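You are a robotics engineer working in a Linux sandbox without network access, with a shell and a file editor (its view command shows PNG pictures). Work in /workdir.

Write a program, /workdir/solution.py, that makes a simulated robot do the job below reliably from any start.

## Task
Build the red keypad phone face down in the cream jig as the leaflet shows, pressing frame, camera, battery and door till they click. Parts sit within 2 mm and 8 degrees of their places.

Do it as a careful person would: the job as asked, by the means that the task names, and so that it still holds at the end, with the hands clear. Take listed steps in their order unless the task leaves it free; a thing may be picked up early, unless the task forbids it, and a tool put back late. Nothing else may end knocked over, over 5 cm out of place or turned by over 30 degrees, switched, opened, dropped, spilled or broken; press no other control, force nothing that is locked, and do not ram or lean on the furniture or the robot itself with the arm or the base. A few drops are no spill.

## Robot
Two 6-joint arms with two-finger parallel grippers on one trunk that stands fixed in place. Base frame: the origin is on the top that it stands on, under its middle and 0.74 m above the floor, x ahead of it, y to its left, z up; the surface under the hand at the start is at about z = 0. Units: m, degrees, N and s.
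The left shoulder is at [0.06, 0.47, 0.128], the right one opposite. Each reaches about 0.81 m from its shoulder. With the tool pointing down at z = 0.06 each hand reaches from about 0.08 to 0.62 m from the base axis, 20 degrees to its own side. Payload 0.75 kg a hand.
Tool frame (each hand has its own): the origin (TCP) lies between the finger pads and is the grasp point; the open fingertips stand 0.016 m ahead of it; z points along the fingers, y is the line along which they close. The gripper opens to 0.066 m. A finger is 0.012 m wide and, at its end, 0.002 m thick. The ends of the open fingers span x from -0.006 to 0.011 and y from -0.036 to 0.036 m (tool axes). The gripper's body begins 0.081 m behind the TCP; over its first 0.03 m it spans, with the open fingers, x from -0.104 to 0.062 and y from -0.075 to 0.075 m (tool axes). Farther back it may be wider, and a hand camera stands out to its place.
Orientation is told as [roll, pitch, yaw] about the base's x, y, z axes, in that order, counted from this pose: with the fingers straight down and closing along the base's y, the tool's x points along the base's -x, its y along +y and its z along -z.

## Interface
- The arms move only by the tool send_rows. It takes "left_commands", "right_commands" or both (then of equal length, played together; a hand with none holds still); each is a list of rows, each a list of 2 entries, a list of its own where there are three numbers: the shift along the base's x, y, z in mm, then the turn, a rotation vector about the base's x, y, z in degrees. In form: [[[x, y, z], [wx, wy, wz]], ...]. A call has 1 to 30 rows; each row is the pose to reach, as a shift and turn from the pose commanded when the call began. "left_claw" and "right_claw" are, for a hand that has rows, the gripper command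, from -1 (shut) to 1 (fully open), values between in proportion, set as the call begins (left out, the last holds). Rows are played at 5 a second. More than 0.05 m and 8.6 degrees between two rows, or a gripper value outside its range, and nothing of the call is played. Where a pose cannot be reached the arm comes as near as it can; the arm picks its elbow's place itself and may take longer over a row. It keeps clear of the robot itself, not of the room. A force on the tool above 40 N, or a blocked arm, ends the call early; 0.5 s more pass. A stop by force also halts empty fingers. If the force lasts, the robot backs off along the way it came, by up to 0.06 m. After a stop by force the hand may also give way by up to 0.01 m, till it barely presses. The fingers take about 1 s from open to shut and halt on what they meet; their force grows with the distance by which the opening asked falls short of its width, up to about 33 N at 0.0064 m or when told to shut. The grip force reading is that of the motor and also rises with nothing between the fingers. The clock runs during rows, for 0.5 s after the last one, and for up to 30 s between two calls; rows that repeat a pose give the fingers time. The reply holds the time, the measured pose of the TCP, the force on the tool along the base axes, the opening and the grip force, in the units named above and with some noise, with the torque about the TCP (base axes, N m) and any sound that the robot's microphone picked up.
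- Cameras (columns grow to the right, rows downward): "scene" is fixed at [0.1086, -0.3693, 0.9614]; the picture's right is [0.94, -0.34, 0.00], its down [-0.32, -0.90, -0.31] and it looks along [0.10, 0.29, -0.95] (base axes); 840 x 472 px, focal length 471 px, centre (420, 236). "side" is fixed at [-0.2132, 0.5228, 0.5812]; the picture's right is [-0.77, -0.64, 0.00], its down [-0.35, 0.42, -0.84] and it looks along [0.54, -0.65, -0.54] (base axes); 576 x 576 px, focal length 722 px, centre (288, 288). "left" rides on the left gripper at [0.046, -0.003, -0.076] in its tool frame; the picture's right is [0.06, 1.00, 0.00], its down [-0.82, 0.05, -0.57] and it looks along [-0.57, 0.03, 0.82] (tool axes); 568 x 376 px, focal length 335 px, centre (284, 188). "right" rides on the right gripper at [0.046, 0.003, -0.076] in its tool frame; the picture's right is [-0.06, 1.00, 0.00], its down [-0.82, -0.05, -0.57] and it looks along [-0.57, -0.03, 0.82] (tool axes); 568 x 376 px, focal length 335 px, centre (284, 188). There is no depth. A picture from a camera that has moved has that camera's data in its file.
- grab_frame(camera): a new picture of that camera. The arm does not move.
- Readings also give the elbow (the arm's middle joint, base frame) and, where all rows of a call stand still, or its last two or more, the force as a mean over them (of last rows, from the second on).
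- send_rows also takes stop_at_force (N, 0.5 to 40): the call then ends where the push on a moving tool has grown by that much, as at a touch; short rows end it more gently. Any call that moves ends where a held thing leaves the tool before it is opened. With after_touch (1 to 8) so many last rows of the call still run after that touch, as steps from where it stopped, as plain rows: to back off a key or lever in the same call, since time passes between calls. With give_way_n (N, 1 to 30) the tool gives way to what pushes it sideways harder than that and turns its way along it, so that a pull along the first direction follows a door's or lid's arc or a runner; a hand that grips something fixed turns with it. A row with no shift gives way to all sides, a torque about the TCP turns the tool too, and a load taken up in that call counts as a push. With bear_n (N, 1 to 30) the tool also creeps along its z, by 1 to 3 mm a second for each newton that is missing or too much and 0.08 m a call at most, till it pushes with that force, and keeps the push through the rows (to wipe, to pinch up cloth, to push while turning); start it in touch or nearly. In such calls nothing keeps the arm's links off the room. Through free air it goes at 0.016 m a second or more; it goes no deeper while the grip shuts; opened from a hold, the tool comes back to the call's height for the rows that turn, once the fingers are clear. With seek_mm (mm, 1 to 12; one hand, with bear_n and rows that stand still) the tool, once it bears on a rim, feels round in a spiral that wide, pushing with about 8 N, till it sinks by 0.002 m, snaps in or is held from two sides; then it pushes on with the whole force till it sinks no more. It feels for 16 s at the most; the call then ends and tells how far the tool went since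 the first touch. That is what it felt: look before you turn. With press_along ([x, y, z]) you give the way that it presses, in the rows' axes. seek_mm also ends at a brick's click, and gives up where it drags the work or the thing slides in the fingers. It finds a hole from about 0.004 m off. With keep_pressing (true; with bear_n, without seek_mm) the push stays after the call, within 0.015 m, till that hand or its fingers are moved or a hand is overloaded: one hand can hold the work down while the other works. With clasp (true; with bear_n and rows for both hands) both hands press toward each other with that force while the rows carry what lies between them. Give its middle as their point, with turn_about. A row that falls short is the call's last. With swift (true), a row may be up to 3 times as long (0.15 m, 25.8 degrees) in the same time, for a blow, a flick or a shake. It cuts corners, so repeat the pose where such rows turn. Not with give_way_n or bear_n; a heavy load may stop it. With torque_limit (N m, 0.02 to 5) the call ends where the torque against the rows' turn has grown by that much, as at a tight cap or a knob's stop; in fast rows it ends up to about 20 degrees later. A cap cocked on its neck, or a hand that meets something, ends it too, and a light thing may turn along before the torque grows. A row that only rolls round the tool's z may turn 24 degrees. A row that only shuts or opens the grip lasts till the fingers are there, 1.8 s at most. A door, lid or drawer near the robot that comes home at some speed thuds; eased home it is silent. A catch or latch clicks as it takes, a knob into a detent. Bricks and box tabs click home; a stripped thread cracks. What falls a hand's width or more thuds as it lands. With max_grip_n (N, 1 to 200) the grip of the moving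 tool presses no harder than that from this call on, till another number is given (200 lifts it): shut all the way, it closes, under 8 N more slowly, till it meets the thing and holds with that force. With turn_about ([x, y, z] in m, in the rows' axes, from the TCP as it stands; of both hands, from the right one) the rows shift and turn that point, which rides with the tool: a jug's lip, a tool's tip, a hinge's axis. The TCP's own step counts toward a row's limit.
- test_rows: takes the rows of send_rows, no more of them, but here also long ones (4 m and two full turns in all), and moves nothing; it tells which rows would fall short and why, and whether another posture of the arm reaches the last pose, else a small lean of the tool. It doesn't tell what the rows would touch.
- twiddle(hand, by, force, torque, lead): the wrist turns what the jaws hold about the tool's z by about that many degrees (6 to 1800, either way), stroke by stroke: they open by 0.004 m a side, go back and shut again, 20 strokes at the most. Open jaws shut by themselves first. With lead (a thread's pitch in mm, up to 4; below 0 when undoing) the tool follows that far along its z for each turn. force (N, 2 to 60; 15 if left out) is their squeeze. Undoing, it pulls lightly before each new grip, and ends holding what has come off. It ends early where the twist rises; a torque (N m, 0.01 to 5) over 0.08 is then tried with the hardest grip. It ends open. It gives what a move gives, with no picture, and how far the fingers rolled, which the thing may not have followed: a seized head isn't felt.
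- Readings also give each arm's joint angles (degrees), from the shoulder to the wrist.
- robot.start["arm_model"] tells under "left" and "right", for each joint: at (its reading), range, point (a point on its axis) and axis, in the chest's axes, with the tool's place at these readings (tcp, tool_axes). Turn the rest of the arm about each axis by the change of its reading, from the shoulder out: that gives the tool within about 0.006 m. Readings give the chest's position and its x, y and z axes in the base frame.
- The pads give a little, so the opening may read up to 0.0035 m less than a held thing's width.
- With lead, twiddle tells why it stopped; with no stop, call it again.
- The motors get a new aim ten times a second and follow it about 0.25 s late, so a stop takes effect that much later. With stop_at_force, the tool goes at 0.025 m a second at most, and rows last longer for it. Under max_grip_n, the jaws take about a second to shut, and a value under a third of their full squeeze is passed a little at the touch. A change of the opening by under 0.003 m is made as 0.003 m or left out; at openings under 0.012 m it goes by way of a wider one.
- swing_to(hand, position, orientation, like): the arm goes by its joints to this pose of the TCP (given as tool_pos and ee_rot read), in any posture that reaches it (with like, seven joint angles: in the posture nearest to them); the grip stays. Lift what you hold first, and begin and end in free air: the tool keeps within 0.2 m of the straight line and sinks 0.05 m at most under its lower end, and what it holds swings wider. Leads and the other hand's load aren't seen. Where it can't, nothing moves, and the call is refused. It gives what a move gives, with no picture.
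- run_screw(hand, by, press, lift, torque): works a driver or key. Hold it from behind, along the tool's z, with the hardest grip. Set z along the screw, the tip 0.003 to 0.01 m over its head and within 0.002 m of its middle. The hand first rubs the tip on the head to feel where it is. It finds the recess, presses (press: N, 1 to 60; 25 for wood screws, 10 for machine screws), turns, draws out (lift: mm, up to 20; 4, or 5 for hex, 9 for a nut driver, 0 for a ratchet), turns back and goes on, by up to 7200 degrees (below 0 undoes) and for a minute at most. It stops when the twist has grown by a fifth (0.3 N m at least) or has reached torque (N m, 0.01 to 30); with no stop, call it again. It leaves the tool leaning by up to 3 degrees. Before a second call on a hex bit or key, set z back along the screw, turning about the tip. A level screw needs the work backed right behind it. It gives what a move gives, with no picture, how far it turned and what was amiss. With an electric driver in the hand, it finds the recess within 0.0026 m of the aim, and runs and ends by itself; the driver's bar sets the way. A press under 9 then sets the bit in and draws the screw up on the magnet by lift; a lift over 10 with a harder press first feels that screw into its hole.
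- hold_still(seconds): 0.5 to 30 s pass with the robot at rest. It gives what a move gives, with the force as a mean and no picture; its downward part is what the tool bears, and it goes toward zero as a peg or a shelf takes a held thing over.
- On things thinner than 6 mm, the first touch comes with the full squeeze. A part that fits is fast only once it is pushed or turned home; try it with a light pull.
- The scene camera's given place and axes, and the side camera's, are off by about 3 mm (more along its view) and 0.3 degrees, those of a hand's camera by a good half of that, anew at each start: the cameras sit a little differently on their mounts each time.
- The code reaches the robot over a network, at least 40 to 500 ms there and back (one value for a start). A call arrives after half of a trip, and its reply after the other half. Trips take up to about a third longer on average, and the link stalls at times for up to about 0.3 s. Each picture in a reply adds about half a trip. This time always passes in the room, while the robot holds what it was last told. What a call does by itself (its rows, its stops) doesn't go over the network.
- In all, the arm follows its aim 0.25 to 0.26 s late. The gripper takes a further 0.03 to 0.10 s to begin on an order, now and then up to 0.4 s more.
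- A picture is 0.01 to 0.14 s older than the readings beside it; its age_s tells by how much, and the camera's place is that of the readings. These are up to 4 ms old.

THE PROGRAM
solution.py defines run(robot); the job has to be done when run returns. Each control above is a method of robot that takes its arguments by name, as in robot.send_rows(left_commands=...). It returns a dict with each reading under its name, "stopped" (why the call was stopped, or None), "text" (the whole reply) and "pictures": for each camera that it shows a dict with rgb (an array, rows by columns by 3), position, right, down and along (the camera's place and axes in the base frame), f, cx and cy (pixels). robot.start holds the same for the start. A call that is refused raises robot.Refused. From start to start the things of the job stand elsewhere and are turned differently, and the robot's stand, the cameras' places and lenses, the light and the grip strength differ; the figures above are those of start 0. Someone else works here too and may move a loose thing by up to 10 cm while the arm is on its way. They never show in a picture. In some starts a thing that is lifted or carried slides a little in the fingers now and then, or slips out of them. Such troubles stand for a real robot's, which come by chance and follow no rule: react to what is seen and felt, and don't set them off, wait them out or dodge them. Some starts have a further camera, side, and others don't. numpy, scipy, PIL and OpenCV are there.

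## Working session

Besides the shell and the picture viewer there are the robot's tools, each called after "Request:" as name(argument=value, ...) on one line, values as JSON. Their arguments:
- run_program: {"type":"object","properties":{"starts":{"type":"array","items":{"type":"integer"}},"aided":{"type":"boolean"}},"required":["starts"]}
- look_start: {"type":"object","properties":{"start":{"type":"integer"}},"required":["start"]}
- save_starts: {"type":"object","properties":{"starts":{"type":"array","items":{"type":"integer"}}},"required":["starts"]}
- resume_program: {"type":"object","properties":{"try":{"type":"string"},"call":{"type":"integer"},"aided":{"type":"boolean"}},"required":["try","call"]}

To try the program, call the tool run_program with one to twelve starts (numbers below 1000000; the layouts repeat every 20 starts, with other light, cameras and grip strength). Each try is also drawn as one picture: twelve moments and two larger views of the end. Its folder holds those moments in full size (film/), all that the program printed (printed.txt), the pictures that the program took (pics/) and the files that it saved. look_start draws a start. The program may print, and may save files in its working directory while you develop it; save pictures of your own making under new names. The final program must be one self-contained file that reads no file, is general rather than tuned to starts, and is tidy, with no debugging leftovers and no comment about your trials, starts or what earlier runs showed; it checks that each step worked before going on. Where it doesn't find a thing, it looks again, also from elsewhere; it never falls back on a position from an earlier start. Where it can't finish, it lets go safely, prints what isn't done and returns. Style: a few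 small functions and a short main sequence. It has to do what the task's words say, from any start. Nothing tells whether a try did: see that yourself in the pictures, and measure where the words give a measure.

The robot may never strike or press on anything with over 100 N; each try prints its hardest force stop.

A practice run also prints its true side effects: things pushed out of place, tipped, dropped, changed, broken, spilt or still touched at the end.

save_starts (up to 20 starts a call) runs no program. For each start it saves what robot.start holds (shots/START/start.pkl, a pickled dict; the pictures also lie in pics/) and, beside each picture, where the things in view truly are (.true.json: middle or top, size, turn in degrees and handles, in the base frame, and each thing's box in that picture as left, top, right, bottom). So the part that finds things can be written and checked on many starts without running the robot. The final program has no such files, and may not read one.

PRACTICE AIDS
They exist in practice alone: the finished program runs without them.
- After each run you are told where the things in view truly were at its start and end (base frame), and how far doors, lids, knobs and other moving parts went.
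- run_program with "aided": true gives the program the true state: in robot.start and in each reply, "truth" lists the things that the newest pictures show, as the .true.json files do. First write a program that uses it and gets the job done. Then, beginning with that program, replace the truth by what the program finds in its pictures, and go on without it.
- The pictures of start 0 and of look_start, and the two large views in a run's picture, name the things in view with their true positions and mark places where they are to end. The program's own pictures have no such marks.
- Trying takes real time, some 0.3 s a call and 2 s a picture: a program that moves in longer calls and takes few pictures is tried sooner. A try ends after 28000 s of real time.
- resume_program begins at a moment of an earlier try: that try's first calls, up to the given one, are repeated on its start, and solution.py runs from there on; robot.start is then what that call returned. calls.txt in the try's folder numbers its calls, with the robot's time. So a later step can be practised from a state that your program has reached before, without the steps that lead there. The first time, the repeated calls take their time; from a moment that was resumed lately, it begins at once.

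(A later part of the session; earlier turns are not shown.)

```bash
cd /workdir; cat src/e_task.py
```

```text
# ---------------------------------------------------------------- finding things

REST, TABLE, JIG_TOP = 16, 0, 12
MIDDLE = flat(290, -40, 0, -90)
SPOTS = [flat(x, y) for x in (140, 270, 400) for y in range(-380, 300, 150)]
JIG_VIEWS = [(180, 0, 0, 0), (150, 60, 0, 0), (150, -60, 0, 0), (220, 0, -22, 0), (170, 0, 0, 25),
             (170, 0, 0, -25), (150, 0, 22, 0), (140, 125, 5, 0), (140, -125, 5, 0), (135, 0, 0, 0)]


def level(T, z=None):
    return flat(T[0, 3], T[1, 3], T[2, 3] if z is None else z, heading(T))


def calibrate(arm, jig):
    """Learns the arm's and its camera's errors, and the jig's pose, from views of the jig and the fingers."""
    angles, jigs, tips = [], [], []
    spread = np.r_[[4] * 6, [2] * 3, [.25] * 3, .5, .5, 8, 8, .3, .02, .02, 2]
    arm.jig = jig.pose

    def predict(x):
        return [inv(arm.camera_at(q, x[:14])) @ jig.pose @ nudge(x[14:]) for q in angles] + \
               [inv(arm.mount @ nudge(x[6:12]))] * len(tips)

    for stance in JIG_VIEWS:
        goal = arm.vantage(arm.jig[:3, 3], *stance)
        if arm.joints(goal) is None or arm.intrusion(goal):
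            continue
        arm.travel(goal, OPEN)
        view = arm.look()
        tries = []
        for tilt in itertools.product((0, -4, 4), repeat=2):
            _, guess = search(view, jig.edges, arm.jig @ nudge((0, 0, 0, *tilt, 0)), 50, 24)
            tries.append(Sighting(view, jig.edges, guess, (9, 9, 9, 5, 5, 5), (9, 7, 5, 4, 3, 2, 1.5, 1.5)))
            if tries[-1].score > .85:
                break
        best = max(tries, key=lambda s: s.score)
        if best.score > .7 and best.shown > .4:
            angles.append(arm.q)
            jigs.append(best)
        tip = Sighting(view.bare, finger_edges(arm.opening), arm.hand, (3, 3, 3, .4, .4, .4), (12, 8, 5, 3, 2, 1.5))
        tips += [tip] if tip.score > .7 else []
        if jigs:
            x = adjust(jigs + tips, predict, spread)
            arm.error, arm.jig = x[:14], jig.pose @ nudge(x[14:])
    if len(jigs) < 4:
        raise Trouble("the %s hand does not see the jig well enough" % arm.side)


class Bench:
    """The two arms, the jig and the parts."""

    def __init__(self, robot):
        self.robot, self.arms, self.busy = robot, [Arm(robot, "left"), Arm(robot, "right")], None
        self.jig, self.parts = kit()
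        self.jig.built = np.eye(4)
        self.held = self.taken = None    # the pose of a part in the hand, and the hand's when it took it

    def use(self, arm):
        """Lets one arm work at a time."""
        if self.busy not in (None, arm):
            self.busy.park()
        self.busy = arm
        return arm

    def overview(self):
        self.use(None)
        return View(self.robot.grab_frame(camera="scene")["pictures"]["scene"])

    def survey(self):
        """Gives the jig and the parts a first place from the scene camera."""
        for arm in self.arms:
            arm.park()
        view = self.overview()
        small = [part for part in self.parts if part.post is not None]
        score, rest = search(view, np.vstack([moved(p.edges, p.post) for p in small]), raised(MIDDLE, REST), 340)
        for part in small if score > .2 else []:
            part.pose = rest @ part.post
            view = view.without(part.corners(part.pose))
        for thing in [self.jig] + sorted(self.parts, key=lambda p: -p.size[0]):
            if thing.post is None:
                score, T = spot(view, thing, MIDDLE, 340)
                if score > .3:
                    thing.pose, view = T, view.without(thing.corners(T))
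        if self.jig.pose is None:
            raise Trouble("the jig is not to be seen")
        self.jig.pose = level(self.jig.pose, JIG_TOP)

    def nearest(self, T):
        return sorted(self.arms, key=lambda arm: norm(arm.points[0, :2] - T[:2, 3]))

    def view_of(self, T, distance, stances, arms=None):
        """A hand's view of a place, from the first stance that is in reach and clear of the room."""
        options = []
        for arm, (rank, stance) in itertools.product(arms or self.nearest(T)[:1], enumerate(stances)):
            goal = arm.vantage(T[:3, 3], distance, *stance)
            goal = raised(goal, max(0, CRUISE - goal[2, 3]))
            if arm.joints(goal) is not None:
                options.append((arm.intrusion(goal) + rank, arm, goal))
        if not options:
            return None
        _, arm, goal = min(options, key=lambda option: option[0])
        self.use(arm).travel(goal, OPEN)
        return arm.look()

    def leads(self, part):
        """Poses at which a part may lie: where it was last seen, then the best of ever more views."""
        if part.pose is not None:
            yield part.pose
        known = [p.pose for p in self.parts[::-1] if p.pose is not None and p.built is None and p.size[0] < 30]
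        around = part.pose if part.pose is not None else known[0] if known else self.jig.pose
        for place in [around, None] + sorted(SPOTS, key=lambda T: norm(gap(T, around)[:2])):
            if place is None:
                view, place, radius = self.overview(), MIDDLE, 340
            else:
                view, radius = self.view_of(place, 240, [(0, 25), (0, 10), (0, -5), (40, 10), (-40, 10)]), 170
            if view:
                score, T = spot(view, part, flat(*place[:2, 3], 0, heading(around)), radius)
                if score > .35:
                    yield T

    def on_phone(self, T):
        return np.all(abs((inv(self.jig.pose) @ T)[:2, 3]) < (66, 32))

    def grasp(self, part, T):
        """The best arm for a part at T and its hand's pose on the part, or twice None.

        A hand that leans outward keeps the elbow bent, where the arm is steadier."""
        seat, options = self.jig.pose @ part.base.built @ part.seat, [(np.inf, None, None)]
        tips = part.tips
        if self.on_phone(T):
            tips = max(tips, min(seat[2, 3] + part.rim - T[2, 3], part.size[2] - 1.8))
        for arm, turn, lean in itertools.product(self.arms, (0, 180), range(-21, 22, 3)):
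            hold = flat(0, 0, tips + TOE * abs(lean) * RAD, turn) @ nudge((0, 0, 0, 0, lean, 0))
            qs = [arm.joints(raised(end @ hold, 25)) for end in (T, seat)]
            if all(q is not None and q[2] > 30 for q in qs):
                strain = 200 / qs[0][2] + 500 / qs[1][2] + sum(abs(q[5]) / 40 + max(0, q[2] - 130) / 10 for q in qs)
                options.append((strain + .25 * abs(lean) + 2 * max(0, abs(lean) - 15) + arm.intrusion(T @ hold), arm, hold))
        return min(options, key=lambda option: option[0])[1:]

    def examine(self, part, lead):
        """Looks at a lead from the side and from above.  Tells whether the two views agree on the part."""
        arm, hold = self.grasp(part, lead)
        if not arm:
            return False
        least = .5 if self.on_phone(lead) else .65
        yaw = wrap(heading(lead @ hold) - arm.bearing(lead[:3, 3]))
        first = self.view_of(lead, 135, [(yaw + k * np.sign(yaw), 0) for k in (-70, 70, -45, 45)] + [(0, -15)], [arm])
        one = first and recognise(first, part, lead, least)
        if not one:
            return False
        part.pose = level(one.pose)
        other, hold = self.grasp(part, part.pose)
        if other is not arm:
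            return False
        above = raised(part.pose @ hold, max(18, CRUISE - 4 - part.pose[2, 3] - hold[2, 3]))
        arm.travel(above, min(OPEN, part.size[1] + (7 if self.on_phone(lead) else 16)))
        second = arm.look()
        two = recognise(second, part, one.pose, least)
        if not two:
            return False
        T, score = triangulate(part, [first, second], [one, two])
        askew = norm(T[2, :2]) > 4 * RAD and norm(T[2, :2] * part.size[:2]) > 1.2
        part.pose = level(two.pose) if score < least else T if askew else level(T)
        return score >= least

    def locate(self, part):
        """Finds a part, and ends with the open hand over it."""
        for lead in self.leads(part):
            for _ in range(3):
                part.pose = lead
                if self.examine(part, lead):
                    return
                if part.pose is lead:
                    break
                lead = part.pose
        raise Trouble("the %s is not to be found" % part.name)

    def pick(self, part):
        """Grips a part and lifts it.  Beside one that lies low, the fingertips first feel for the ground."""
        self.locate(part)
        arm, hold = self.grasp(part, part.pose)
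        if arm is not self.busy:
            raise Setback("it lies out of this hand's reach")
        goal = part.pose @ hold
        if part.tips < 0 and part.pose[2, 3] < REST - 2.5 and not self.on_phone(part.pose):
            arm.settle(raised(goal, 2.5), part.size[0], .8, 1)
            arm.bear(arm.joints(raised(goal, -part.tips)), (0, 0, -2))
        else:
            arm.settle(goal, part.size[0], .8, .45, tries=8 if self.on_phone(part.pose) else 24)
        arm.fingers(0, max_grip_n=part.grip)
        self.held, self.taken = inv(arm.hand) @ part.pose, arm.hand
        if self.holds(part):
            arm.lift(12)
        if not self.holds(part):
            raise Setback("the fingers missed it")
        self.held = pose(self.held[:3, 3] * (1, 0, 1), squared(self.held))

    def holds(self, part):
        return self.held is not None and -3 < self.busy.opening - part.size[1] < .5

    def seat(self, view, part):
        """A part's seat, from what a view shows of the jig and of the part that it goes on."""
        arm, base = self.busy, part.base
        built = [p for p in self.parts if p.built is not None]
        jig = Sighting(view.without(*(p.corners(arm.jig @ p.built) for p in built)), self.jig.edges, arm.jig,
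                       (.7, .7, .4, .2, .2, .25), (6, 4, 3, 2, 1.5, 1.5)).pose
        if base is not self.jig:
            seen = Sighting(view.without(*(p.corners(jig @ p.built) for p in built if p.base is base)), base.edges,
                            jig @ base.built, (.3, .3, .15, .02, .02, .3))
            if seen.shown > .1:
                base.built = level(inv(jig) @ seen.pose, base.built[2, 3])
        return jig @ base.built @ part.seat

    def over(self, part, seat):
        """The hand's pose that holds a part, as level as the arm can, just clear of its seat's rim."""
        for tilt in sorted(range(-20, 21), key=abs):
            T = seat @ nudge((0, 0, 0, 0, tilt, 0)) @ inv(self.held)
            T = raised(T, part.rim + max(part.size[0] / 2 * abs(tilt) * RAD, seat[2, 3] - lowest(T)))
            q = self.busy.joints(raised(T, 10))
            if q is not None and q[2] > 30:
                return T
        raise Trouble("the %s cannot be held over its seat" % part.name)

    def aim(self, part):
        """From one picture: the hand's pose for letting go of a part, as that now sits in the fingers."""
        arm = self.busy
        view = arm.look()
        seen = in_hand(view, part, arm.hand @ self.held)
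        if seen.score < .35:
            raise Setback("it is not to be seen between the fingers")
        self.held = inv(arm.hand) @ seen.pose
        return self.over(part, self.seat(view.without(part.corners(seen.pose)), part))

    def place(self, part):
        """Brings a part over its seat, by as many looks as it takes, and lets it in."""
        arm, length = self.busy, part.size[0] * bool(part.period)
        arm.travel(raised(self.over(part, arm.jig @ part.base.built @ part.seat), 10))
        goal = self.aim(part)
        arm.settle(raised(goal, 3), length, 1, 1.5)
        for _ in range(8):
            arm.settle(goal, length, .3, 1, sag=4, tries=12)
            goal = self.aim(part)
            if arm.clicks or arm.near(goal, length, .4, 1.3, sag=4):
                part.pose, self.held = level(arm.hand @ self.held), None
                arm.fingers(part.size[1] + 5)
                return arm.lift()
        raise Setback("the hand does not come to rest over the seat")

    def inspect(self, part):
        """Looks at a part's seat with the hand upright.  Gives the seat, and how far the part lies off it."""
        arm = self.busy
        seat = arm.jig @ part.base.built @ part.seat
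        stances = [flat(*carry(seat, (0, 0, 27)), heading(arm.hand)) @ nudge((0, 0, 0, 0, lean, 0))
                   for lean in sorted(range(-15, 16, 3), key=abs)]
        goal = next((T for T in stances if (q := arm.joints(T)) is not None and q[2] > 35), arm.hand)
        if norm(gap(goal, arm.hand)[:3]) > 8 or norm(gap(goal, arm.hand)[3:]) > 2:
            arm.travel(goal)
        arm.fingers(OPEN)
        view = arm.look()
        seat = self.seat(view.without(part.corners(seat)), part)
        due = raised(seat, 0 if arm.clicks else part.click)
        guesses = due, search(view, part.edges, due, 8, min(16, part.period))[1]
        seen = max((Sighting(view, part.edges, T, (2, 2, .5, 1.5, 1.5, 4), (6, 4, 3, 2, 1.5)) for T in guesses),
                   key=lambda sighting: sighting.score)
        if seen.score < .4:
            return seat, np.inf
        miss = abs(local_gap(seen.pose, due))
        part.pose, part.offset = level(seen.pose), level(inv(seat) @ seen.pose, 0)
        return seat, max(miss[0], miss[1] + part.size[0] / 2 * RAD * miss[5] * bool(part.period), miss[2] - 1.2)

    def press(self, part, seat, astray):
        """Presses on a part with the shut fingertips, till it clicks if it should, and tells how high it stands.
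        One that lies astray is first drawn to its seat under a light touch."""
        arm, clicks = self.busy, self.busy.clicks
        arm.fingers(0)
        goal = pose(carry(seat @ part.offset, (0, 0, part.top)), arm.hand[:3, :3])
        goal = raised(goal, min(TOE, part.size[0] / 4) * abs(goal[2, 0]))
        arm.travel(raised(goal, 9 + 2 * astray))
        arm.settle(raised(goal, 3.5 + 2 * astray), 0, .8, 1.2)
        q = arm.joints(goal)
        arm.bear(q, (0, 0, -3))
        if astray:
            q = arm.drag(gap(seat, seat @ part.offset)[:2])
        for force in range(8, 32, 4):
            if not part.click or arm.clicks > clicks or gap(arm.hand, goal)[2] > part.click + 1.2:
                break
            arm.bear(q, (0, 0, -force))
        height = gap(arm.hand, goal)[2]
        arm.bear(arm.q, (0, 0, 0))
        arm.lift()
        return height

    def home(self, part):
        """Works a part that lies on or close to its seat into it.  Tells whether it clicked, or else is right in."""
        arm = self.busy
        seat, miss = self.inspect(part)
        astray = miss > .9
        for allowed in (1.4, 1.4, 1.6, 1.6, 2, 2):
            if miss > 4.5 and not arm.clicks:
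                break
            height = self.press(part, seat, astray and not arm.clicks)
            seat, miss = self.inspect(part)
            if arm.clicks if part.click else not astray and miss + max(height, 0) < allowed:
                return True
            astray = not astray
        return False

    def put_back(self):
        """Sets what the hand holds down where it was taken."""
        arm = self.busy
        arm.travel(raised(self.taken, 8))
        arm.settle(raised(self.taken, 1), 0, 1, 1, tries=8)
        self.held = None
        arm.fingers(arm.opening + 8)
        arm.lift()

    def recover(self, part):
        """Gets the hand clear after a setback, and notes where a part that left it should be."""
        arm = self.busy
        if self.held is not None and ("left the tool" in (arm.reply["stopped"] or "") or not self.holds(part)):
            part.pose, self.held = level(arm.hand @ self.held, min(REST, arm.hand[2, 3])), None
            arm.fingers(min(OPEN, max(arm.opening, part.size[1]) + 6))
        arm.lift(max(3, CRUISE + 10 - arm.hand[2, 3]))
        arm.anchor()

    def fit(self, part):
        """Picks a part, places it, presses it home and checks it; after a setback, goes on from how things stand."""
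        placed, failed = False, False
        for arm in self.arms:
            arm.clicks = 0
        for attempt in range(12):
            try:
                if failed and self.busy:
                    self.recover(part)
                failed = False
                if self.held is not None and attempt % 3 == 2:
                    self.put_back()
                if not placed:
                    if self.held is None:
                        self.pick(part)
                    self.place(part)
                placed = True
                if self.home(part):
                    part.built = part.base.built @ part.seat @ part.offset
                    return
                placed = False
            except (Setback, self.robot.Refused) as setback:
                print("Setback with the %s: %s" % (part.name, setback))
                failed = True
        raise Trouble("the %s does not go in" % part.name)

    def leave(self):
        """Lets go of what is held and takes the hand out of the way."""
        if self.held is not None:
            self.put_back()
        self.use(None)


def squared(held):
    """The turn of a thing in the hand once the flat fingers have set its sides true."""
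    side = np.array([0, np.sign(held[1, 1]), 0])
    along = held[:3, 0] * (1, 0, 1) / norm(held[::2, 0][:2])
    return np.c_[along, side, np.cross(along, side)]


def spot(view, thing, near, radius):
    """The best match of a thing in a wide view, on a rest or on the table."""
    return max((search(view, thing.edges, level(near, z), radius, thing.period) for z in (REST, TABLE)),
               key=lambda match: match[0])


def recognise(view, part, near, least):
    """The best sighting of a part close to a pose, level or leaning, or None."""
    def attempt(T, reach, turn, tilt):
        guess = search(view, part.edges, T, reach, min(turn, part.period))[1]
        seen = Sighting(view, part.edges, guess, (3, 3, 2, tilt, tilt, 4), (6, 4, 3, 2, 1.5, 1.5))
        return seen.score * (seen.shown > .3), seen

    def better(*attempts):
        return max(attempts, key=lambda pair: pair[0])

    best = attempt(near, 15, 30, 1)
    for z in (near[2, 3], REST, TABLE, 8, 24):
        if best[0] < .85:
            score, seen = attempt(level(near, z), 45, 360, 1)
            best = better(best, (score - .05, seen))
    if best[0] < .8:
        for tilt in itertools.product((-9, 0, 9), repeat=2):
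            score, seen = attempt(level(best[1].pose) @ nudge((0, 0, 0, *tilt, 0)), 8, 16, 5)
            best = better(best, (score - .05, seen))
    return best[1] if best[1].score >= least and best[1].shown > .3 else None


def triangulate(part, views, sightings):
    """A part's pose from its sightings in several views, and the worst view's score for it."""
    T = sightings[-1].pose
    for _ in range(2):
        T = T @ nudge(adjust(sightings, lambda x: [inv(view.pose) @ T @ nudge(x) for view in views],
                             (20, 20, 20, 5, 5, 10)))
        sightings = [Sighting(view, part.edges, T, (.5, .5, .5, 1, 1, 1)) for view in views]
    return T, min(seen.score * (norm(local_gap(seen.pose, T)[:3]) < 1.2) for seen in sightings)


def in_hand(view, part, guess):
    """A part's sighting between the fingers, where it may have slid along them or swung."""
    long = part.size[0] > 20
    seen = Sighting(view, part.marks, guess, (1.5, .15, .3, .4, 1.5 if long else .2, .4), (6, 4, 3, 2, 1.5, 1.5))
    if seen.score < .8:
        spread, tilts = ((2, .2, 1.2, .5, 3, .6), range(-12, 13, 4)) if long else ((2, .2, .3, .4, .2, .4), [0])
        slid = max((Sighting(view, part.marks, guess @ nudge((x, 0, 0, 0, tilt, 0)), spread)
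                    for x in range(-8, 9, 2) for tilt in tilts), key=lambda sighting: sighting.score)
        if slid.score > seen.score + .15:
            return slid
    return seen


def run(robot):
    bench, troubles = Bench(robot), (Trouble, Setback, robot.Refused)
    try:
        bench.survey()
        for arm in bench.arms[::-1]:
            calibrate(bench.use(arm), bench.jig)
        for part in bench.parts:
            bench.fit(part)
        print("The phone is built.")
    except troubles as trouble:
        print("Stopped: %s.  Not fitted: %s." % (trouble, ", ".join(p.name for p in bench.parts if p.built is None)))
    with contextlib.suppress(*troubles):
        bench.leave()
```

```bash
cd /workdir; cat dev/hooks.py dev/x2.py dev/x9.py dev/mk.py dev/ed.py dev/lg.sh dev/off.py; diff src_old3/c_parts.py src/c_parts.py | head -120
```

```text
# ======== dev hooks
import pickle, time, os, traceback
np.set_printoptions(precision=2, suppress=True, linewidth=200)
NM={'display':'display module','keymat':'rubber keymat','circuit board':'keypad circuit board','camera':'camera module','SIM card':'sim card','battery':'keypad battery'}
class Spy:
    def __init__(s, robot):
        s.r, s.start, s.Refused, s.n, s.truth, s.t = robot, robot.start, robot.Refused, BASE, {}, 0
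        s.f = open('calls.pkl', 'wb'); pickle.dump(('start', {}, robot.start), s.f)
    def __getattr__(s, name):
        def call(**kw):
            try: r = getattr(s.r, name)(**kw)
            except s.Refused as e:
                s.n += 1; print('   REFUSED', name, e); pickle.dump((name, kw, None), s.f); raise
            s.n += 1; s.last = r; s.t = r.get('t', s.t); pickle.dump((name, kw, r), s.f); s.f.flush()
            for t in r.get('truth') or []: s.truth[t['name']] = t
            extra = [l for l in r['text'].split('\n') if not l.startswith(('t:', 'left', 'right', 'chest', 'stops so far')) and l.strip()]
            if name != 'grab_frame' and (extra or r['stopped']): print('   ! #%d' % s.n, name, r['stopped'], extra)
            return r
        return call
SPY = None; VIEWS = []; VERB = 1
def p6(T): return np.r_[T[:3, 3], Rotation.from_matrix(T[:3, :3]).as_euler('xyz', degrees=True)]
def tr(name):
    t = SPY.truth.get(NM.get(name, name))
    return t and np.r_[np.array(t['centre'][:2]) * 1000, np.array(t['foot_top_z']) * 1000, t['yaw'], t['tilt']].round(1)
def after(owner, name, fn):
    old = owner[name] if isinstance(owner, dict) else getattr(owner, name)
    def new(*a, **k):
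        n0 = SPY.n; r = old(*a, **k); fn(r, n0, *a, **k); return r
    if isinstance(owner, dict): owner[name] = new
    else: setattr(owner, name, new)
LAST = [0, 0]; SIGHTS = []
def _s(r, n0, s, view, edges, guess, *a, **k):
    LAST[:] = s, guess; SIGHTS.append(s)
    if VERB > 1: print('     sight n%d score %.2f shown %.2f' % (len(edges), s.score, s.shown), local_gap(s.pose, guess))
after(Sighting, '__init__', _s)
after(Arm, 'settle', lambda r, n0, s, goal, *a, **k: VERB and print('   settle %s %d calls' % (r, SPY.n - n0), local_gap(s.hand, goal)))
INH = [None]
after(globals(), 'in_hand', lambda r, n0, *a: INH.__setitem__(0, r))
SEAT = [None]
after(Bench, 'seat', lambda r, n0, *a: SEAT.__setitem__(0, r))
after(Bench, 'aim', lambda r, n0, s, p: VERB and print('   aim #%d' % SPY.n, '%.2f' % INH[0].score, 'hold', p6(s.held), 'on seat', local_gap(s.busy.hand @ s.held, SEAT[0]), 'base', p6(p.base.built)[[0, 1, 5]], 'true', tr(p.name)))
after(Arm, 'look', lambda r, n0, s: VIEWS.append((SPY.n - BASE, s.side, s.q.copy(), s.opening, r.pose)))
after(globals(), 'calibrate', lambda r, n0, arm, jig: print('cal', arm.side, arm.error, p6(arm.jig), 't', SPY.t))
after(Bench, 'locate', lambda r, n0, s, p: print(' located #%d' % SPY.n, p.name, s.busy.side, p6(p.pose)[[0, 1, 2, 5]], 'true', tr(p.name)))
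after(Bench, 'pick', lambda r, n0, s, p: print(' picked #%d' % SPY.n, 'width %.1f' % s.busy.opening, 'force', s.busy.reply[s.busy.side + '_grasp_force'], 'hold', p6(s.held)))
after(globals(), 'recognise', lambda r, n0, v, p, *a, **k: VERB and print('   rec #%d' % SPY.n, p.name, r and '%.2f' % r.score, r and p6(r.pose)))
after(Bench, 'inspect', lambda r, n0, s, p: print(' inspect #%d' % SPY.n, 'miss %.2f' % r[1], ' '.join('%.2f' % x.score for x in SIGHTS[-2:]), p6(p.offset)[[0, 1, 5]], 'true', tr(p.name)))
after(Bench, 'press', lambda r, n0, s, p, *a: print(' press #%d' % SPY.n, 'height %.2f' % r, 'F', FORCE[-2]))
after(globals(), 'triangulate', lambda r, n0, *a: VERB and print('   tri %.2f' % r[1], p6(r[0])))
FORCE = []; FITS = []
after(Arm, 'bear', lambda r, n0, s, q, f, *a, **k: FORCE.append(-f[2]))
def _f(r, n0, s, p):
    FITS.append(p); print('FIT #%d t%.0f' % (SPY.n, SPY.t), p.name); save(s)
after(Bench, 'fit', _f)
def save(b):
    r = b.robot; b.robot = None
    for a in b.arms: a.robot = None
    import io
    st = dict(arms=[dict(a.__dict__) for a in b.arms], busy=b.busy and b.busy.side, things=[(t.pose, t.built) for t in [b.jig] + b.parts])
    pickle.dump(st, open('state_%d.pkl' % (SPY.n), 'wb')); b.robot = r
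    for a in b.arms: a.robot = r
def restore(robot, path):
    st = pickle.load(open(path, 'rb')); b = Bench.__new__(Bench); b.robot = robot; b.jig, b.parts = kit(); b.held = b.taken = None; b.arms = []
    for d in st['arms']:
        a = Arm.__new__(Arm); a.__dict__.update(d); a.robot = robot; a.clicks = 0; b.arms.append(a)
    b.busy = {a.side: a for a in b.arms}.get(st['busy'])
    for t, (T, B) in zip([b.jig] + b.parts, st['things']): t.pose, t.built = T, B
    return b
BASE = 0; final_run = run; main = None
def run(robot):
    global SPY
    SPY = Spy(robot); t0 = time.time()
    try: (main or final_run)(SPY)
    except Exception: print(traceback.format_exc()[-1200:])
    pickle.dump(VIEWS, open('views.pkl', 'wb')); print('calls', SPY.n, 'sim', SPY.t, 'real %.0f' % (time.time() - t0), 'cpu %.0f' % time.process_time(), 'fitted', len(FITS), ' ' * 3000)

def orbit(b, arm, places, stances, dist=128):
    b.use(arm)
    for place in places:
        for st in stances:
            goal = arm.vantage(carry(arm.jig, place), dist, *st)
            goal = raised(goal, max(0, 36 - goal[2, 3]))
            if arm.joints(goal) is not None and not arm.intrusion(goal): arm.travel(goal, OPEN); arm.look()
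_drag = Arm.drag
def drag(s, way):
    H = s.hand; old = s.bear; log = []
    def b(*a, **k): old(*a, **k); log.append(gap(s.hand, H)[:3])
    s.bear = b
    try: return _drag(s, way)
    finally: del s.bear; print('   drag', way, ' '.join('(%.1f %.1f %.1f)' % tuple(g) for g in log))
Arm.drag = drag
VERB = 1
_cal = calibrate
after(Bench, 'survey', lambda r, n0, s: print('survey', [p.name for p in s.parts if p.pose is None]))
VERB=0
RNG=np.random.default_rng(SEED); OFF={}
_over=Bench.over
def over(s,p,seat):
    if p.name not in OFF:
        a=RNG.uniform(0,7); OFF[p.name]=flat(*(RNG.uniform(1.4,2.6)*np.array([np.cos(a),np.sin(a)]))); print('OFF',p.name,OFF[p.name][:2,3])
    return _over(s,p,seat@OFF[p.name])
Bench.over=over
after(Bench,'place',lambda r,n0,s,p: OFF.__setitem__(p.name,np.eye(4)))
def main(robot):
    b = restore(robot, '/workdir/runs/%s/state_%d.pkl' % (RUN, BASE))
    for a in b.arms: a.play=np.clip(a.play,PLAY-.25,PLAY+.25)
    for p in b.parts:
        if p.built is None: b.fit(p)
    b.use(None)
import sys,lib
s=lib.build()
if sys.argv[1:]!=['final']:
    s+=open('/workdir/dev/hooks.py').read()+(open(sys.argv[1]).read() if sys.argv[1:] else '')
open('/workdir/solution.py','w').write(s);compile(s,'s','exec');print(len(s.split('\n')),'lines')
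def sub(path, old, new, count=1):
    path='/workdir/'+path
    s=open(path).read(); assert old in s, (path, old); open(path,'w').write(s.replace(old,new,count))
def between(path, a, b, new):
    path='/workdir/'+path
    s=open(path).read(); i=s.index(a); j=s.index(b,i) if b else len(s); open(path,'w').write(s[:i]+new+s[j:])
#!/bin/bash
# lg.sh RUN [from-pattern] [lines]
grep -v "rec #" /workdir/runs/$1/printed.txt | cut -c1-${W:-200} | sed 's/ *$//' | grep -A${3:-40} -m1 "${2:-survey}"
import lib;S=lib.module()
import pickle,numpy as np,cv2,glob,types
from scipy.spatial.transform import Rotation
np.set_printoptions(precision=2,suppress=True,linewidth=200)
def p6(T): return np.r_[T[:3,3],Rotation.from_matrix(T[:3,:3]).as_euler('xyz',degrees=True)]
def calls(run):
    out=[];f=open(f'/workdir/runs/{run}/calls.pkl','rb')
    while True:
        try: out.append(pickle.load(f))
        except Exception: return out
def views(run): return pickle.load(open(f'/workdir/runs/{run}/views.pkl','rb'))
def state(run,n=None):
    fs=sorted(glob.glob(f'/workdir/runs/{run}/state_*.pkl'),key=lambda f:int(f.split('_')[-1][:-4]))
    st=pickle.load(open(fs[-1] if n is None else f'/workdir/runs/{run}/state_{n}.pkl','rb'));A={}
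    for d in st['arms']:
        a=S.Arm.__new__(S.Arm);a.__dict__.update(d);A[a.side]=a
    return A,st
def view(C,rec,arm=None):
    n,side,q,op,T=rec;v=S.View(C[n][2]['pictures'][side]);v.pose=T if arm is None else arm.camera_at(q,arm.error)
    if arm is None: return v
    v.bare=v.without();H=arm.hand_at(q)
    return v.without(*[S.carry(H,S.finger(b,op,s)) for b in(S.BLADE,S.KNUCKLE) for s in(1,-1)])
def bgr(v,g=.8): return np.ascontiguousarray((np.clip(v.image,0,1)**g*255).astype('u1')[:,:,::-1])
def overlay(v,items,box=None,k=2,g=.8):
    a=bgr(v,g);a[v.clear<.5]//=2
    x0,y0,x1,y1=box or (0,0,a.shape[1],a.shape[0]);a=cv2.resize(a[y0:y1,x0:x1],None,fx=k,fy=k,interpolation=cv2.INTER_CUBIC)
    for edges,T in items:
        Tc=S.inv(v.pose)@T;d,J,sh,ok=S.trace(v,edges,Tc,1.5)
        for u,e,o,s in zip(v.pixels(S.carry(Tc,S.facing(edges,S.inv(Tc)[:3,3]))),d,ok,sh):
            if s: cv2.circle(a,tuple(np.round(((u-(x0,y0)+.5)*k-.5)*16).astype(int).tolist()),14,(0,255,0) if o and abs(e)<.7 else (0,0,255),-1,cv2.LINE_AA,4)
    return a
from mont import mont
def rect(v,T,z,box,k=10,g=.6):
    x0,x1,y0,y1=box
    X,Y=np.meshgrid(np.arange(x0,x1,1/k),np.arange(y1,y0,-1/k));P=np.stack([X,Y,0*X+z],-1)
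    a=S.lookup(v.image,v.pixels(S.carry(S.inv(v.pose)@T,P)));a=np.ascontiguousarray((np.clip(a,0,1)**g*255).astype('u1')[:,:,::-1])
    for x in range(int(np.ceil(x0)),int(x1)+1):
        u=int((x-x0)*k);cv2.line(a,(u,0),(u,9 if x%5==0 else 4),(0,255,255),1)
        if x%10==0: cv2.putText(a,str(x),(u-8,22),0,.4,(0,255,255),1)
    for y in range(int(np.ceil(y0)),int(y1)+1):
        u=int((y1-y)*k);cv2.line(a,(0,u),(9 if y%5==0 else 4,u),(0,255,255),1)
        if y%10==0: cv2.putText(a,str(y),(11,u+4),0,.4,(0,255,255),1)
    return a
def jigviews(run,stn=None,lo=0):
    """views of a run with pose given in the jig's frame"""
    C=calls(run);A,st=state(run,stn);jig,_=S.kit();out=[]
    for rec in views(run):
        if rec[0]<lo: continue
        arm=A[rec[1]];v=view(C,rec,arm);j=S.Sighting(v,jig.edges,arm.jig,(1.5,1.5,1,.3,.3,.5),(6,4,3,2,1.5,1.5))
        v.pose=S.inv(j.pose)@v.pose;v.n=rec[0];v.j=j;v.off=S.local_gap(j.pose,arm.jig);out.append(v)
    return out
def fitedges(vs,f,x0,free=None,T=np.eye(4),verbose=True):
    x=np.array(x0,float);free=list(range(len(x))) if free is None else free
    for reach in (5,3,2,1.5,1.5):
        rows=[];rhs=[];E=f(*x);tot=0
        for v in vs:
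            Tc=S.inv(v.pose)@T;d,J,sh,ok=S.trace(v,E,Tc,reach);eye=S.inv(Tc)[:3,3];P=S.facing(E,eye);tot+=sh.sum()
            cols=[]
            for i in free:
                y=x.copy();y[i]+=1e-3;E2=f(*y)
                if len(E2)!=len(E): y[i]-=2e-3;E2=f(*y);cols.append(np.sum(J[:,:3]*(P-S.facing(E2,eye)),1)/1e-3)
                else: cols.append(np.sum(J[:,:3]*(S.facing(E2,eye)-P),1)/1e-3)
            rows.append(np.array(cols).T[ok]);rhs.append(d[ok])
        J=np.vstack(rows);d=np.concatenate(rhs);s=np.zeros(len(free))
        for _ in range(6):
            w=1/(1+((d-J@s)/max(.5,.3*reach))**2)**2;H=J.T*w@J+np.eye(len(free))*.5;s=np.linalg.solve(H,J.T*w@d)
        x[free]+=s
    r=d-J@s
    if verbose: print(x,'in %.2f med %.2f'%(np.sum(abs(r)<.7)/tot,np.median(abs(r))))
    return x
7,13c7,19
<     def __init__(self, name, size, edges, period=360):
<         self.name, self.size, self.edges, self.period = name, np.array(size, float), np.vstack(edges), period
<         self.marks = np.vstack(edges[1:]) if size[0] < 20 else self.edges    # what shows against any ground
<         self.pose = None        # where it was last seen
<         self.built = None       # its pose on the jig, once it is in
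<         self.offset = np.eye(4)  # its pose on its seat
<         self.post = None        # its place on the small parts' rest
---
>     def __init__(self, name, size, colour, edges, period=360):
>         """The colour is that of its middle; the period is the turn after which it looks the same."""
>         self.name, self.size, self.colour, self.period = name, np.array(size, float), colour, period
>         self.edges, self.long = np.vstack(edges), size[0] > 20
>         self.marks = self.edges if self.long else np.vstack(edges[1:])    # edges that show against any ground
>         self.base, self.fitted, self.offset = None, False, np.eye(4)      # the offset is its pose on its seat
>         self.pose = self.first = None    # where it was last seen, and where first
>         self.post = None                 # its place on the small parts' rest
> 
>     @property
>     def built(self):
>         """Its pose on the jig."""
>         return self.base.built @ self.seat @ self.offset if self.base else np.eye(4)
36c42,43
<     jig = Thing("jig", (146, 70, 4), [
---
>     pale, gold, yellow = (.58, .6, .58), (.55, .45, .24), (.66, .58, .16)
>     jig = Thing("jig", (146, 70, 4), None, [
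39,48c46,55
<     housing = Thing("front housing", (112, 48, 5), [
<         panel(0, 0, 4.2, 111.8, 47.9, FROM_RED, 5.5, 1.5), panel(21.9, 0, 2.3, 37.9, 30.9, TO_RED),
<         *(panel(7.7 * i - 37.55, 11.35 * j + .15, 2.3, 6.3, 10, TO_RED, 1.5) for i in range(5) for j in three)])
<     display = Thing("display", (41, 34, 2.7), [
<         panel(0, 0, 2.7, 41, 34, DARKER, 1.5, 0), line((-19, -9.1, 2.7), (-9, -9.1, 2.7), (0, .5, 1)),
<         line((-7.9, -8, 2.7), (-7.9, 8, 2.7), (0, .5, 1)), line((-9, 9.1, 2.7), (-19, 9.1, 2.7), (0, .5, 1))])
<     keymat = Thing("keymat", (40, 36.2, 2.7), [
<         panel(0, 0, 2.7, 40, 36.2, DARKER, 2), disc(14.6, 0, 3.1, 5, (1, 1, .5)),
<         *(disc(7.7 * i - 15.6, 11.35 * j, 3.1, 1.3, LIGHTER, count=6) for i in range(4) for j in three)])
<     microphone = Thing("microphone", (8, 8, 3), [
---
>     housing = Thing("front housing", (112, 48, 5), (.36, .16, .15), [
>         panel(0, 0, 4.2, 111.8, 47.9, FROM_RED, 5.5, 1.5), panel(21.9, 0, 2.2, 37.9, 30.9, TO_RED),
>         *(panel(7.7 * i - 37.6, 11.35 * j + .15, 2.2, 6.25, 10, TO_RED, 1.5) for i in range(5) for j in three)])
>     display = Thing("display", (41, 34, 2.7), pale, [
>         panel(0, 0, 2.8, 41, 34, DARKER, 1.5, .3), line((-19, -9, 2.8), (-9, -9, 2.8), (0, .5, 1)),
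>         line((-7.85, -8, 2.8), (-7.85, 8, 2.8), (0, .5, 1)), line((-9, 9, 2.8), (-19, 9, 2.8), (0, .5, 1))])
>     keymat = Thing("keymat", (40, 36.2, 2.7), pale, [
>         panel(0, 0, 2.5, 40.2, 36.3, DARKER, 2), disc(14.65, 0, 2.95, 5, (1, 1, .5)),
>         *(disc(7.7 * i - 15.65, 11.35 * j, 3.05, 1.3, LIGHTER, count=6) for i in range(4) for j in three)])
>     microphone = Thing("microphone", (8, 8, 3), gold, [
50c57
<     earpiece = Thing("earpiece", (7, 12, 3), [
---
>     earpiece = Thing("earpiece", (7, 12, 3), gold, [
52,59c59,66
<     board = Thing("circuit board", (106, 42.8, 2.4), [
<         *board_outline(), panel(22, 0, 2.3, 28, 38, DARKER), panel(-19, 0, 1.9, 14, 16, (0, 1, 0), foot=1),
<         panel(-49.5, 0, 2.4, 5.9, 7.9, DARKER)])
<     frame = Thing("middle frame", (112, 48, 7), [
<         panel(0, 0, 6, 111.8, 47.7, LIGHTER, 5.5, 0), panel(0, 0, 7.3, 29.7, 19.7, DARKER, 2),
<         *(panel(3 * i - 5, 2.53 * j, 6.15, 3.3, 1.5, gold_edge, .3) for i in (-1, 1) for j in three),
<         *(disc(26.5, 9.4 + 3.5 * j, 9.3, 1, gold_edge, count=4) for j in three)])
<     camera = Thing("camera", (9, 9, 5), [
---
>     board = Thing("circuit board", (106, 42.8, 2.4), (.16, .27, .2), [
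>         *board_outline(), panel(22.2, 0, 2.4, 28.15, 38.25, DARKER), panel(-19, 0, 1.9, 14, 16, (0, 1, 0), foot=1),
>         panel(-49.5, 0, 2.6, 6.05, 8.1, DARKER)])
>     frame = Thing("middle frame", (112, 48, 7), (.22, .21, .2), [
>         panel(0, 0, 6.05, 111.8, 47.7, LIGHTER, 5.5, .3), panel(0, 0, 7.5, 29.7, 19.7, DARKER, 2),
>         *(panel(3 * i - 5, 2.53 * j, 6.25, 3.3, 1.5, gold_edge, .3) for i in (-1, 1) for j in three),
>         *(disc(26.4, 9.45 + 3.5 * j, 9.3, 1, gold_edge, count=4) for j in three)])
>     camera = Thing("camera", (9, 9, 5), (.12, .17, .32), [
61c68
<     motor = Thing("vibration motor", (10, 10, 3), [
---
>     motor = Thing("vibration motor", (10, 10, 3), yellow, [
63c70
<     speaker = Thing("loudspeaker", (17.8, 17.8, 4.5), [
---
>     speaker = Thing("loudspeaker", (17.8, 17.8, 4.5), pale, [
65c72
<     sim = Thing("SIM card", (25, 15, .8), [
---
>     sim = Thing("SIM card", (25, 15, .8), yellow, [
67,72c74,79
<     battery = Thing("battery", (53, 34, 4.6), [
<         panel(-2.3, 0, 4.6, 48.4, 34, DARKER), line((26.5, -16, 4.6), (26.5, 3, 4.6), (1, .6, 0), 0),
<         *(panel(25.1, 9.5 + 3.5 * j, 4.6, 3.25, 2.35, gold_edge, .4) for j in three)])
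<     door = Thing("battery door", (112, 48, 7.5), [
<         panel(0, 0, 5.8, 112, 48, FROM_RED, 5.5, 0), disc(42.4, 0, 7.6, 4.9, (0, -1, -1)),
<         disc(42.4, 0, 7.6, 3.7, LIGHTER), *(panel(3 * i - 48.4, -9, 7.7, 1.3, 12, TO_RED, .3) for i in range(5))])
---
>     battery = Thing("battery", (53, 34, 4.6), pale, [
>         panel(-2.35, 0, 4.5, 48.45, 34, DARKER), line((26.5, -16, 4.5), (26.5, 3, 4.5), (1, .6, 0), 0),
>         *(panel(25, 9.5 + 3.5 * j, 5, 3.25, 2.35, gold_edge, .4) for j in three)])
>     door = Thing("battery door", (112, 48, 7.5), (.43, .18, .16), [
>         panel(0, 0, 5.8, 112, 48, FROM_RED, 5.5, 0), disc(42, 0, 6.85, 5.2, (0, -1, -1)),
>         disc(42, 0, 6.85, 3.65, LIGHTER), *(panel(3.03 * i - 45.7, -9, 7.45, 1.4, 12, TO_RED, .3) for i in range(5))])
```

```bash
cd /workdir; ls runs | tail -30; ls runs/039_start12 | head -20; ls runs/039_start12/pics | wc -l; cat dev/r9.py dev/r8.py dev/q14.py dev/r1.py; df -h /workdir | tail -1
```

```text
023_start0
024_start0
025_start0
026_start0
027_start0
028_start1
028_start2
028_start4
029_start0
030_start4
030_start6
030_start7
030_start8
031_start0
032_start7
033_start0
033_start7
034_start8
035_start3
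036_start4
036_start7
037_start4
037_start7
038_start7
039_start12
039_start16
039_start18
039_start3
039_start8
039_start9
calls.pkl
calls.txt
film
film.png
pics
printed.txt
solution.py
state_116.pkl
state_169.pkl
state_219.pkl
state_246.pkl
state_280.pkl
state_324.pkl
state_350.pkl
state_383.pkl
state_414.pkl
state_443.pkl
state_81.pkl
views.pkl
310
from off import *
import sys
run=sys.argv[1];C=calls(run);V=[r for r in views(run) if int(sys.argv[2])<=r[0]<=int(sys.argv[3])]
ims=[bgr(view(C,r)) for r in V][:9];mont(ims,3,'a.png',[str(r[0]) for r in V][:9])
from off import *
import sys
run=sys.argv[1];C=calls(run);A,st=state(run);a=A['right']
for n in range(int(sys.argv[2]),int(sys.argv[3])):
    name,kw,r=C[n]
    if name=='grab_frame' or r is None: print(n,name);continue
    a.read(r);H=a.chain(a.q)[0];w=S.carry(H,(0,0,70))
    rows=kw.get('right_commands');print(n,name[:4],len(rows or []),np.array(rows[-1]).ravel().round(1) if rows else '','->',p6(H).round(1),'q',np.array(r['right_joint angles']),'r70 %.0f'%S.norm(w[:2]-a.points[0,:2]),'op %.0f'%a.opening,(r['stopped'] or '')[:20])
print(a.points,a.limits)
from off import *
import sys
# things that moved without being the current part
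for run in sys.argv[1:]:
    C=calls(run);last={}
    print('==',run)
    for n,(name,kw,r) in enumerate(C):
        for t in (r or {}).get('truth') or []:
            cur=np.r_[np.array(t['centre'])*1000,t['yaw']];k=t['name']
            if k in last:
                m,p=last[k]
                if np.linalg.norm((cur-p)[:2])>2.5 and cur[2]<21 and p[2]<21 and abs(cur[2]-p[2])<30 and (np.hypot(cur[0]-235,cur[1]+40)>130 or 'rest' in k or 'door' in k or 'frame' in k): print('  ',k,m,p,'->',n,cur)
            last[k]=n,cur
from off import *
import sys
class R: pass
for s in map(int,sys.argv[1:]):
    r=R();r.start=pickle.load(open(f'/workdir/shots/{s}/start.pkl','rb'))
    b=S.Bench(r)
    import json
    tr={}
    for f in glob.glob(f'/workdir/shots/{s}/pics/*.true.json'):
        j=json.load(open(f)); j=j['things'] if isinstance(j,dict) and 'things' in j else j
        for t in j: tr[t['name']]=t
    NM={'display':'display module','keymat':'rubber keymat','circuit board':'keypad circuit board','camera':'camera module','SIM card':'sim card','battery':'keypad battery'}
    def P(t,z): return S.flat(*(np.array(t['centre'][:2])*1000),z,t['yaw'])
    jig=[t for k,t in tr.items() if 'jig' in k]
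    v=S.View(r.start['pictures']['scene'])
    if jig: b.jig.pose=P(jig[0],12)
    else:
        sc,T=S.search(v,b.jig.edges,S.raised(S.MIDDLE,12),200,30); b.jig.pose=T
    rest=None
    for p in b.parts:
        if p.post is not None and NM.get(p.name,p.name) in tr and p.name in('battery','loudspeaker','SIM card','camera','microphone'): rest=P(tr[NM.get(p.name,p.name)],16)@S.inv(p.post)
    out=[]
    for p in b.parts:
        p.built=p.base.built@p.seat
    for p in b.parts:
        t=tr.get(NM.get(p.name,p.name))
        T=P(t,t['foot_top_z'][0]*1000) if t else rest@p.post if p.post is not None and rest is not None else None
        if T is None: out.append(p.name[:4]+'?');continue
        a,h=b.grasp(p,T)
        if not a: out.append(p.name[:4]+' NONE');continue
        lean=p6(S.inv(S.flat(yaw=S.heading(h)))@h)[4]; q=a.joints(S.raised(b.jig.pose@p.built@h,10)); q0=a.joints(T@h)
        i=a.intrusion(T@h)
        out.append('%s %s%+d%s e%d/%s%s'%(p.name.split()[-1][:4],a.side[0].upper(),round(lean),'' if abs(S.heading(h))<1 else "'",-1 if q0 is None else q0[2],'-' if q is None else int(q[2]),' !%d'%i if i else ''))
    print(s,b.jig.pose[:2,3].round(),' | '.join(out))
/dev/vda        252G  3.8G   78G   5% /
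```

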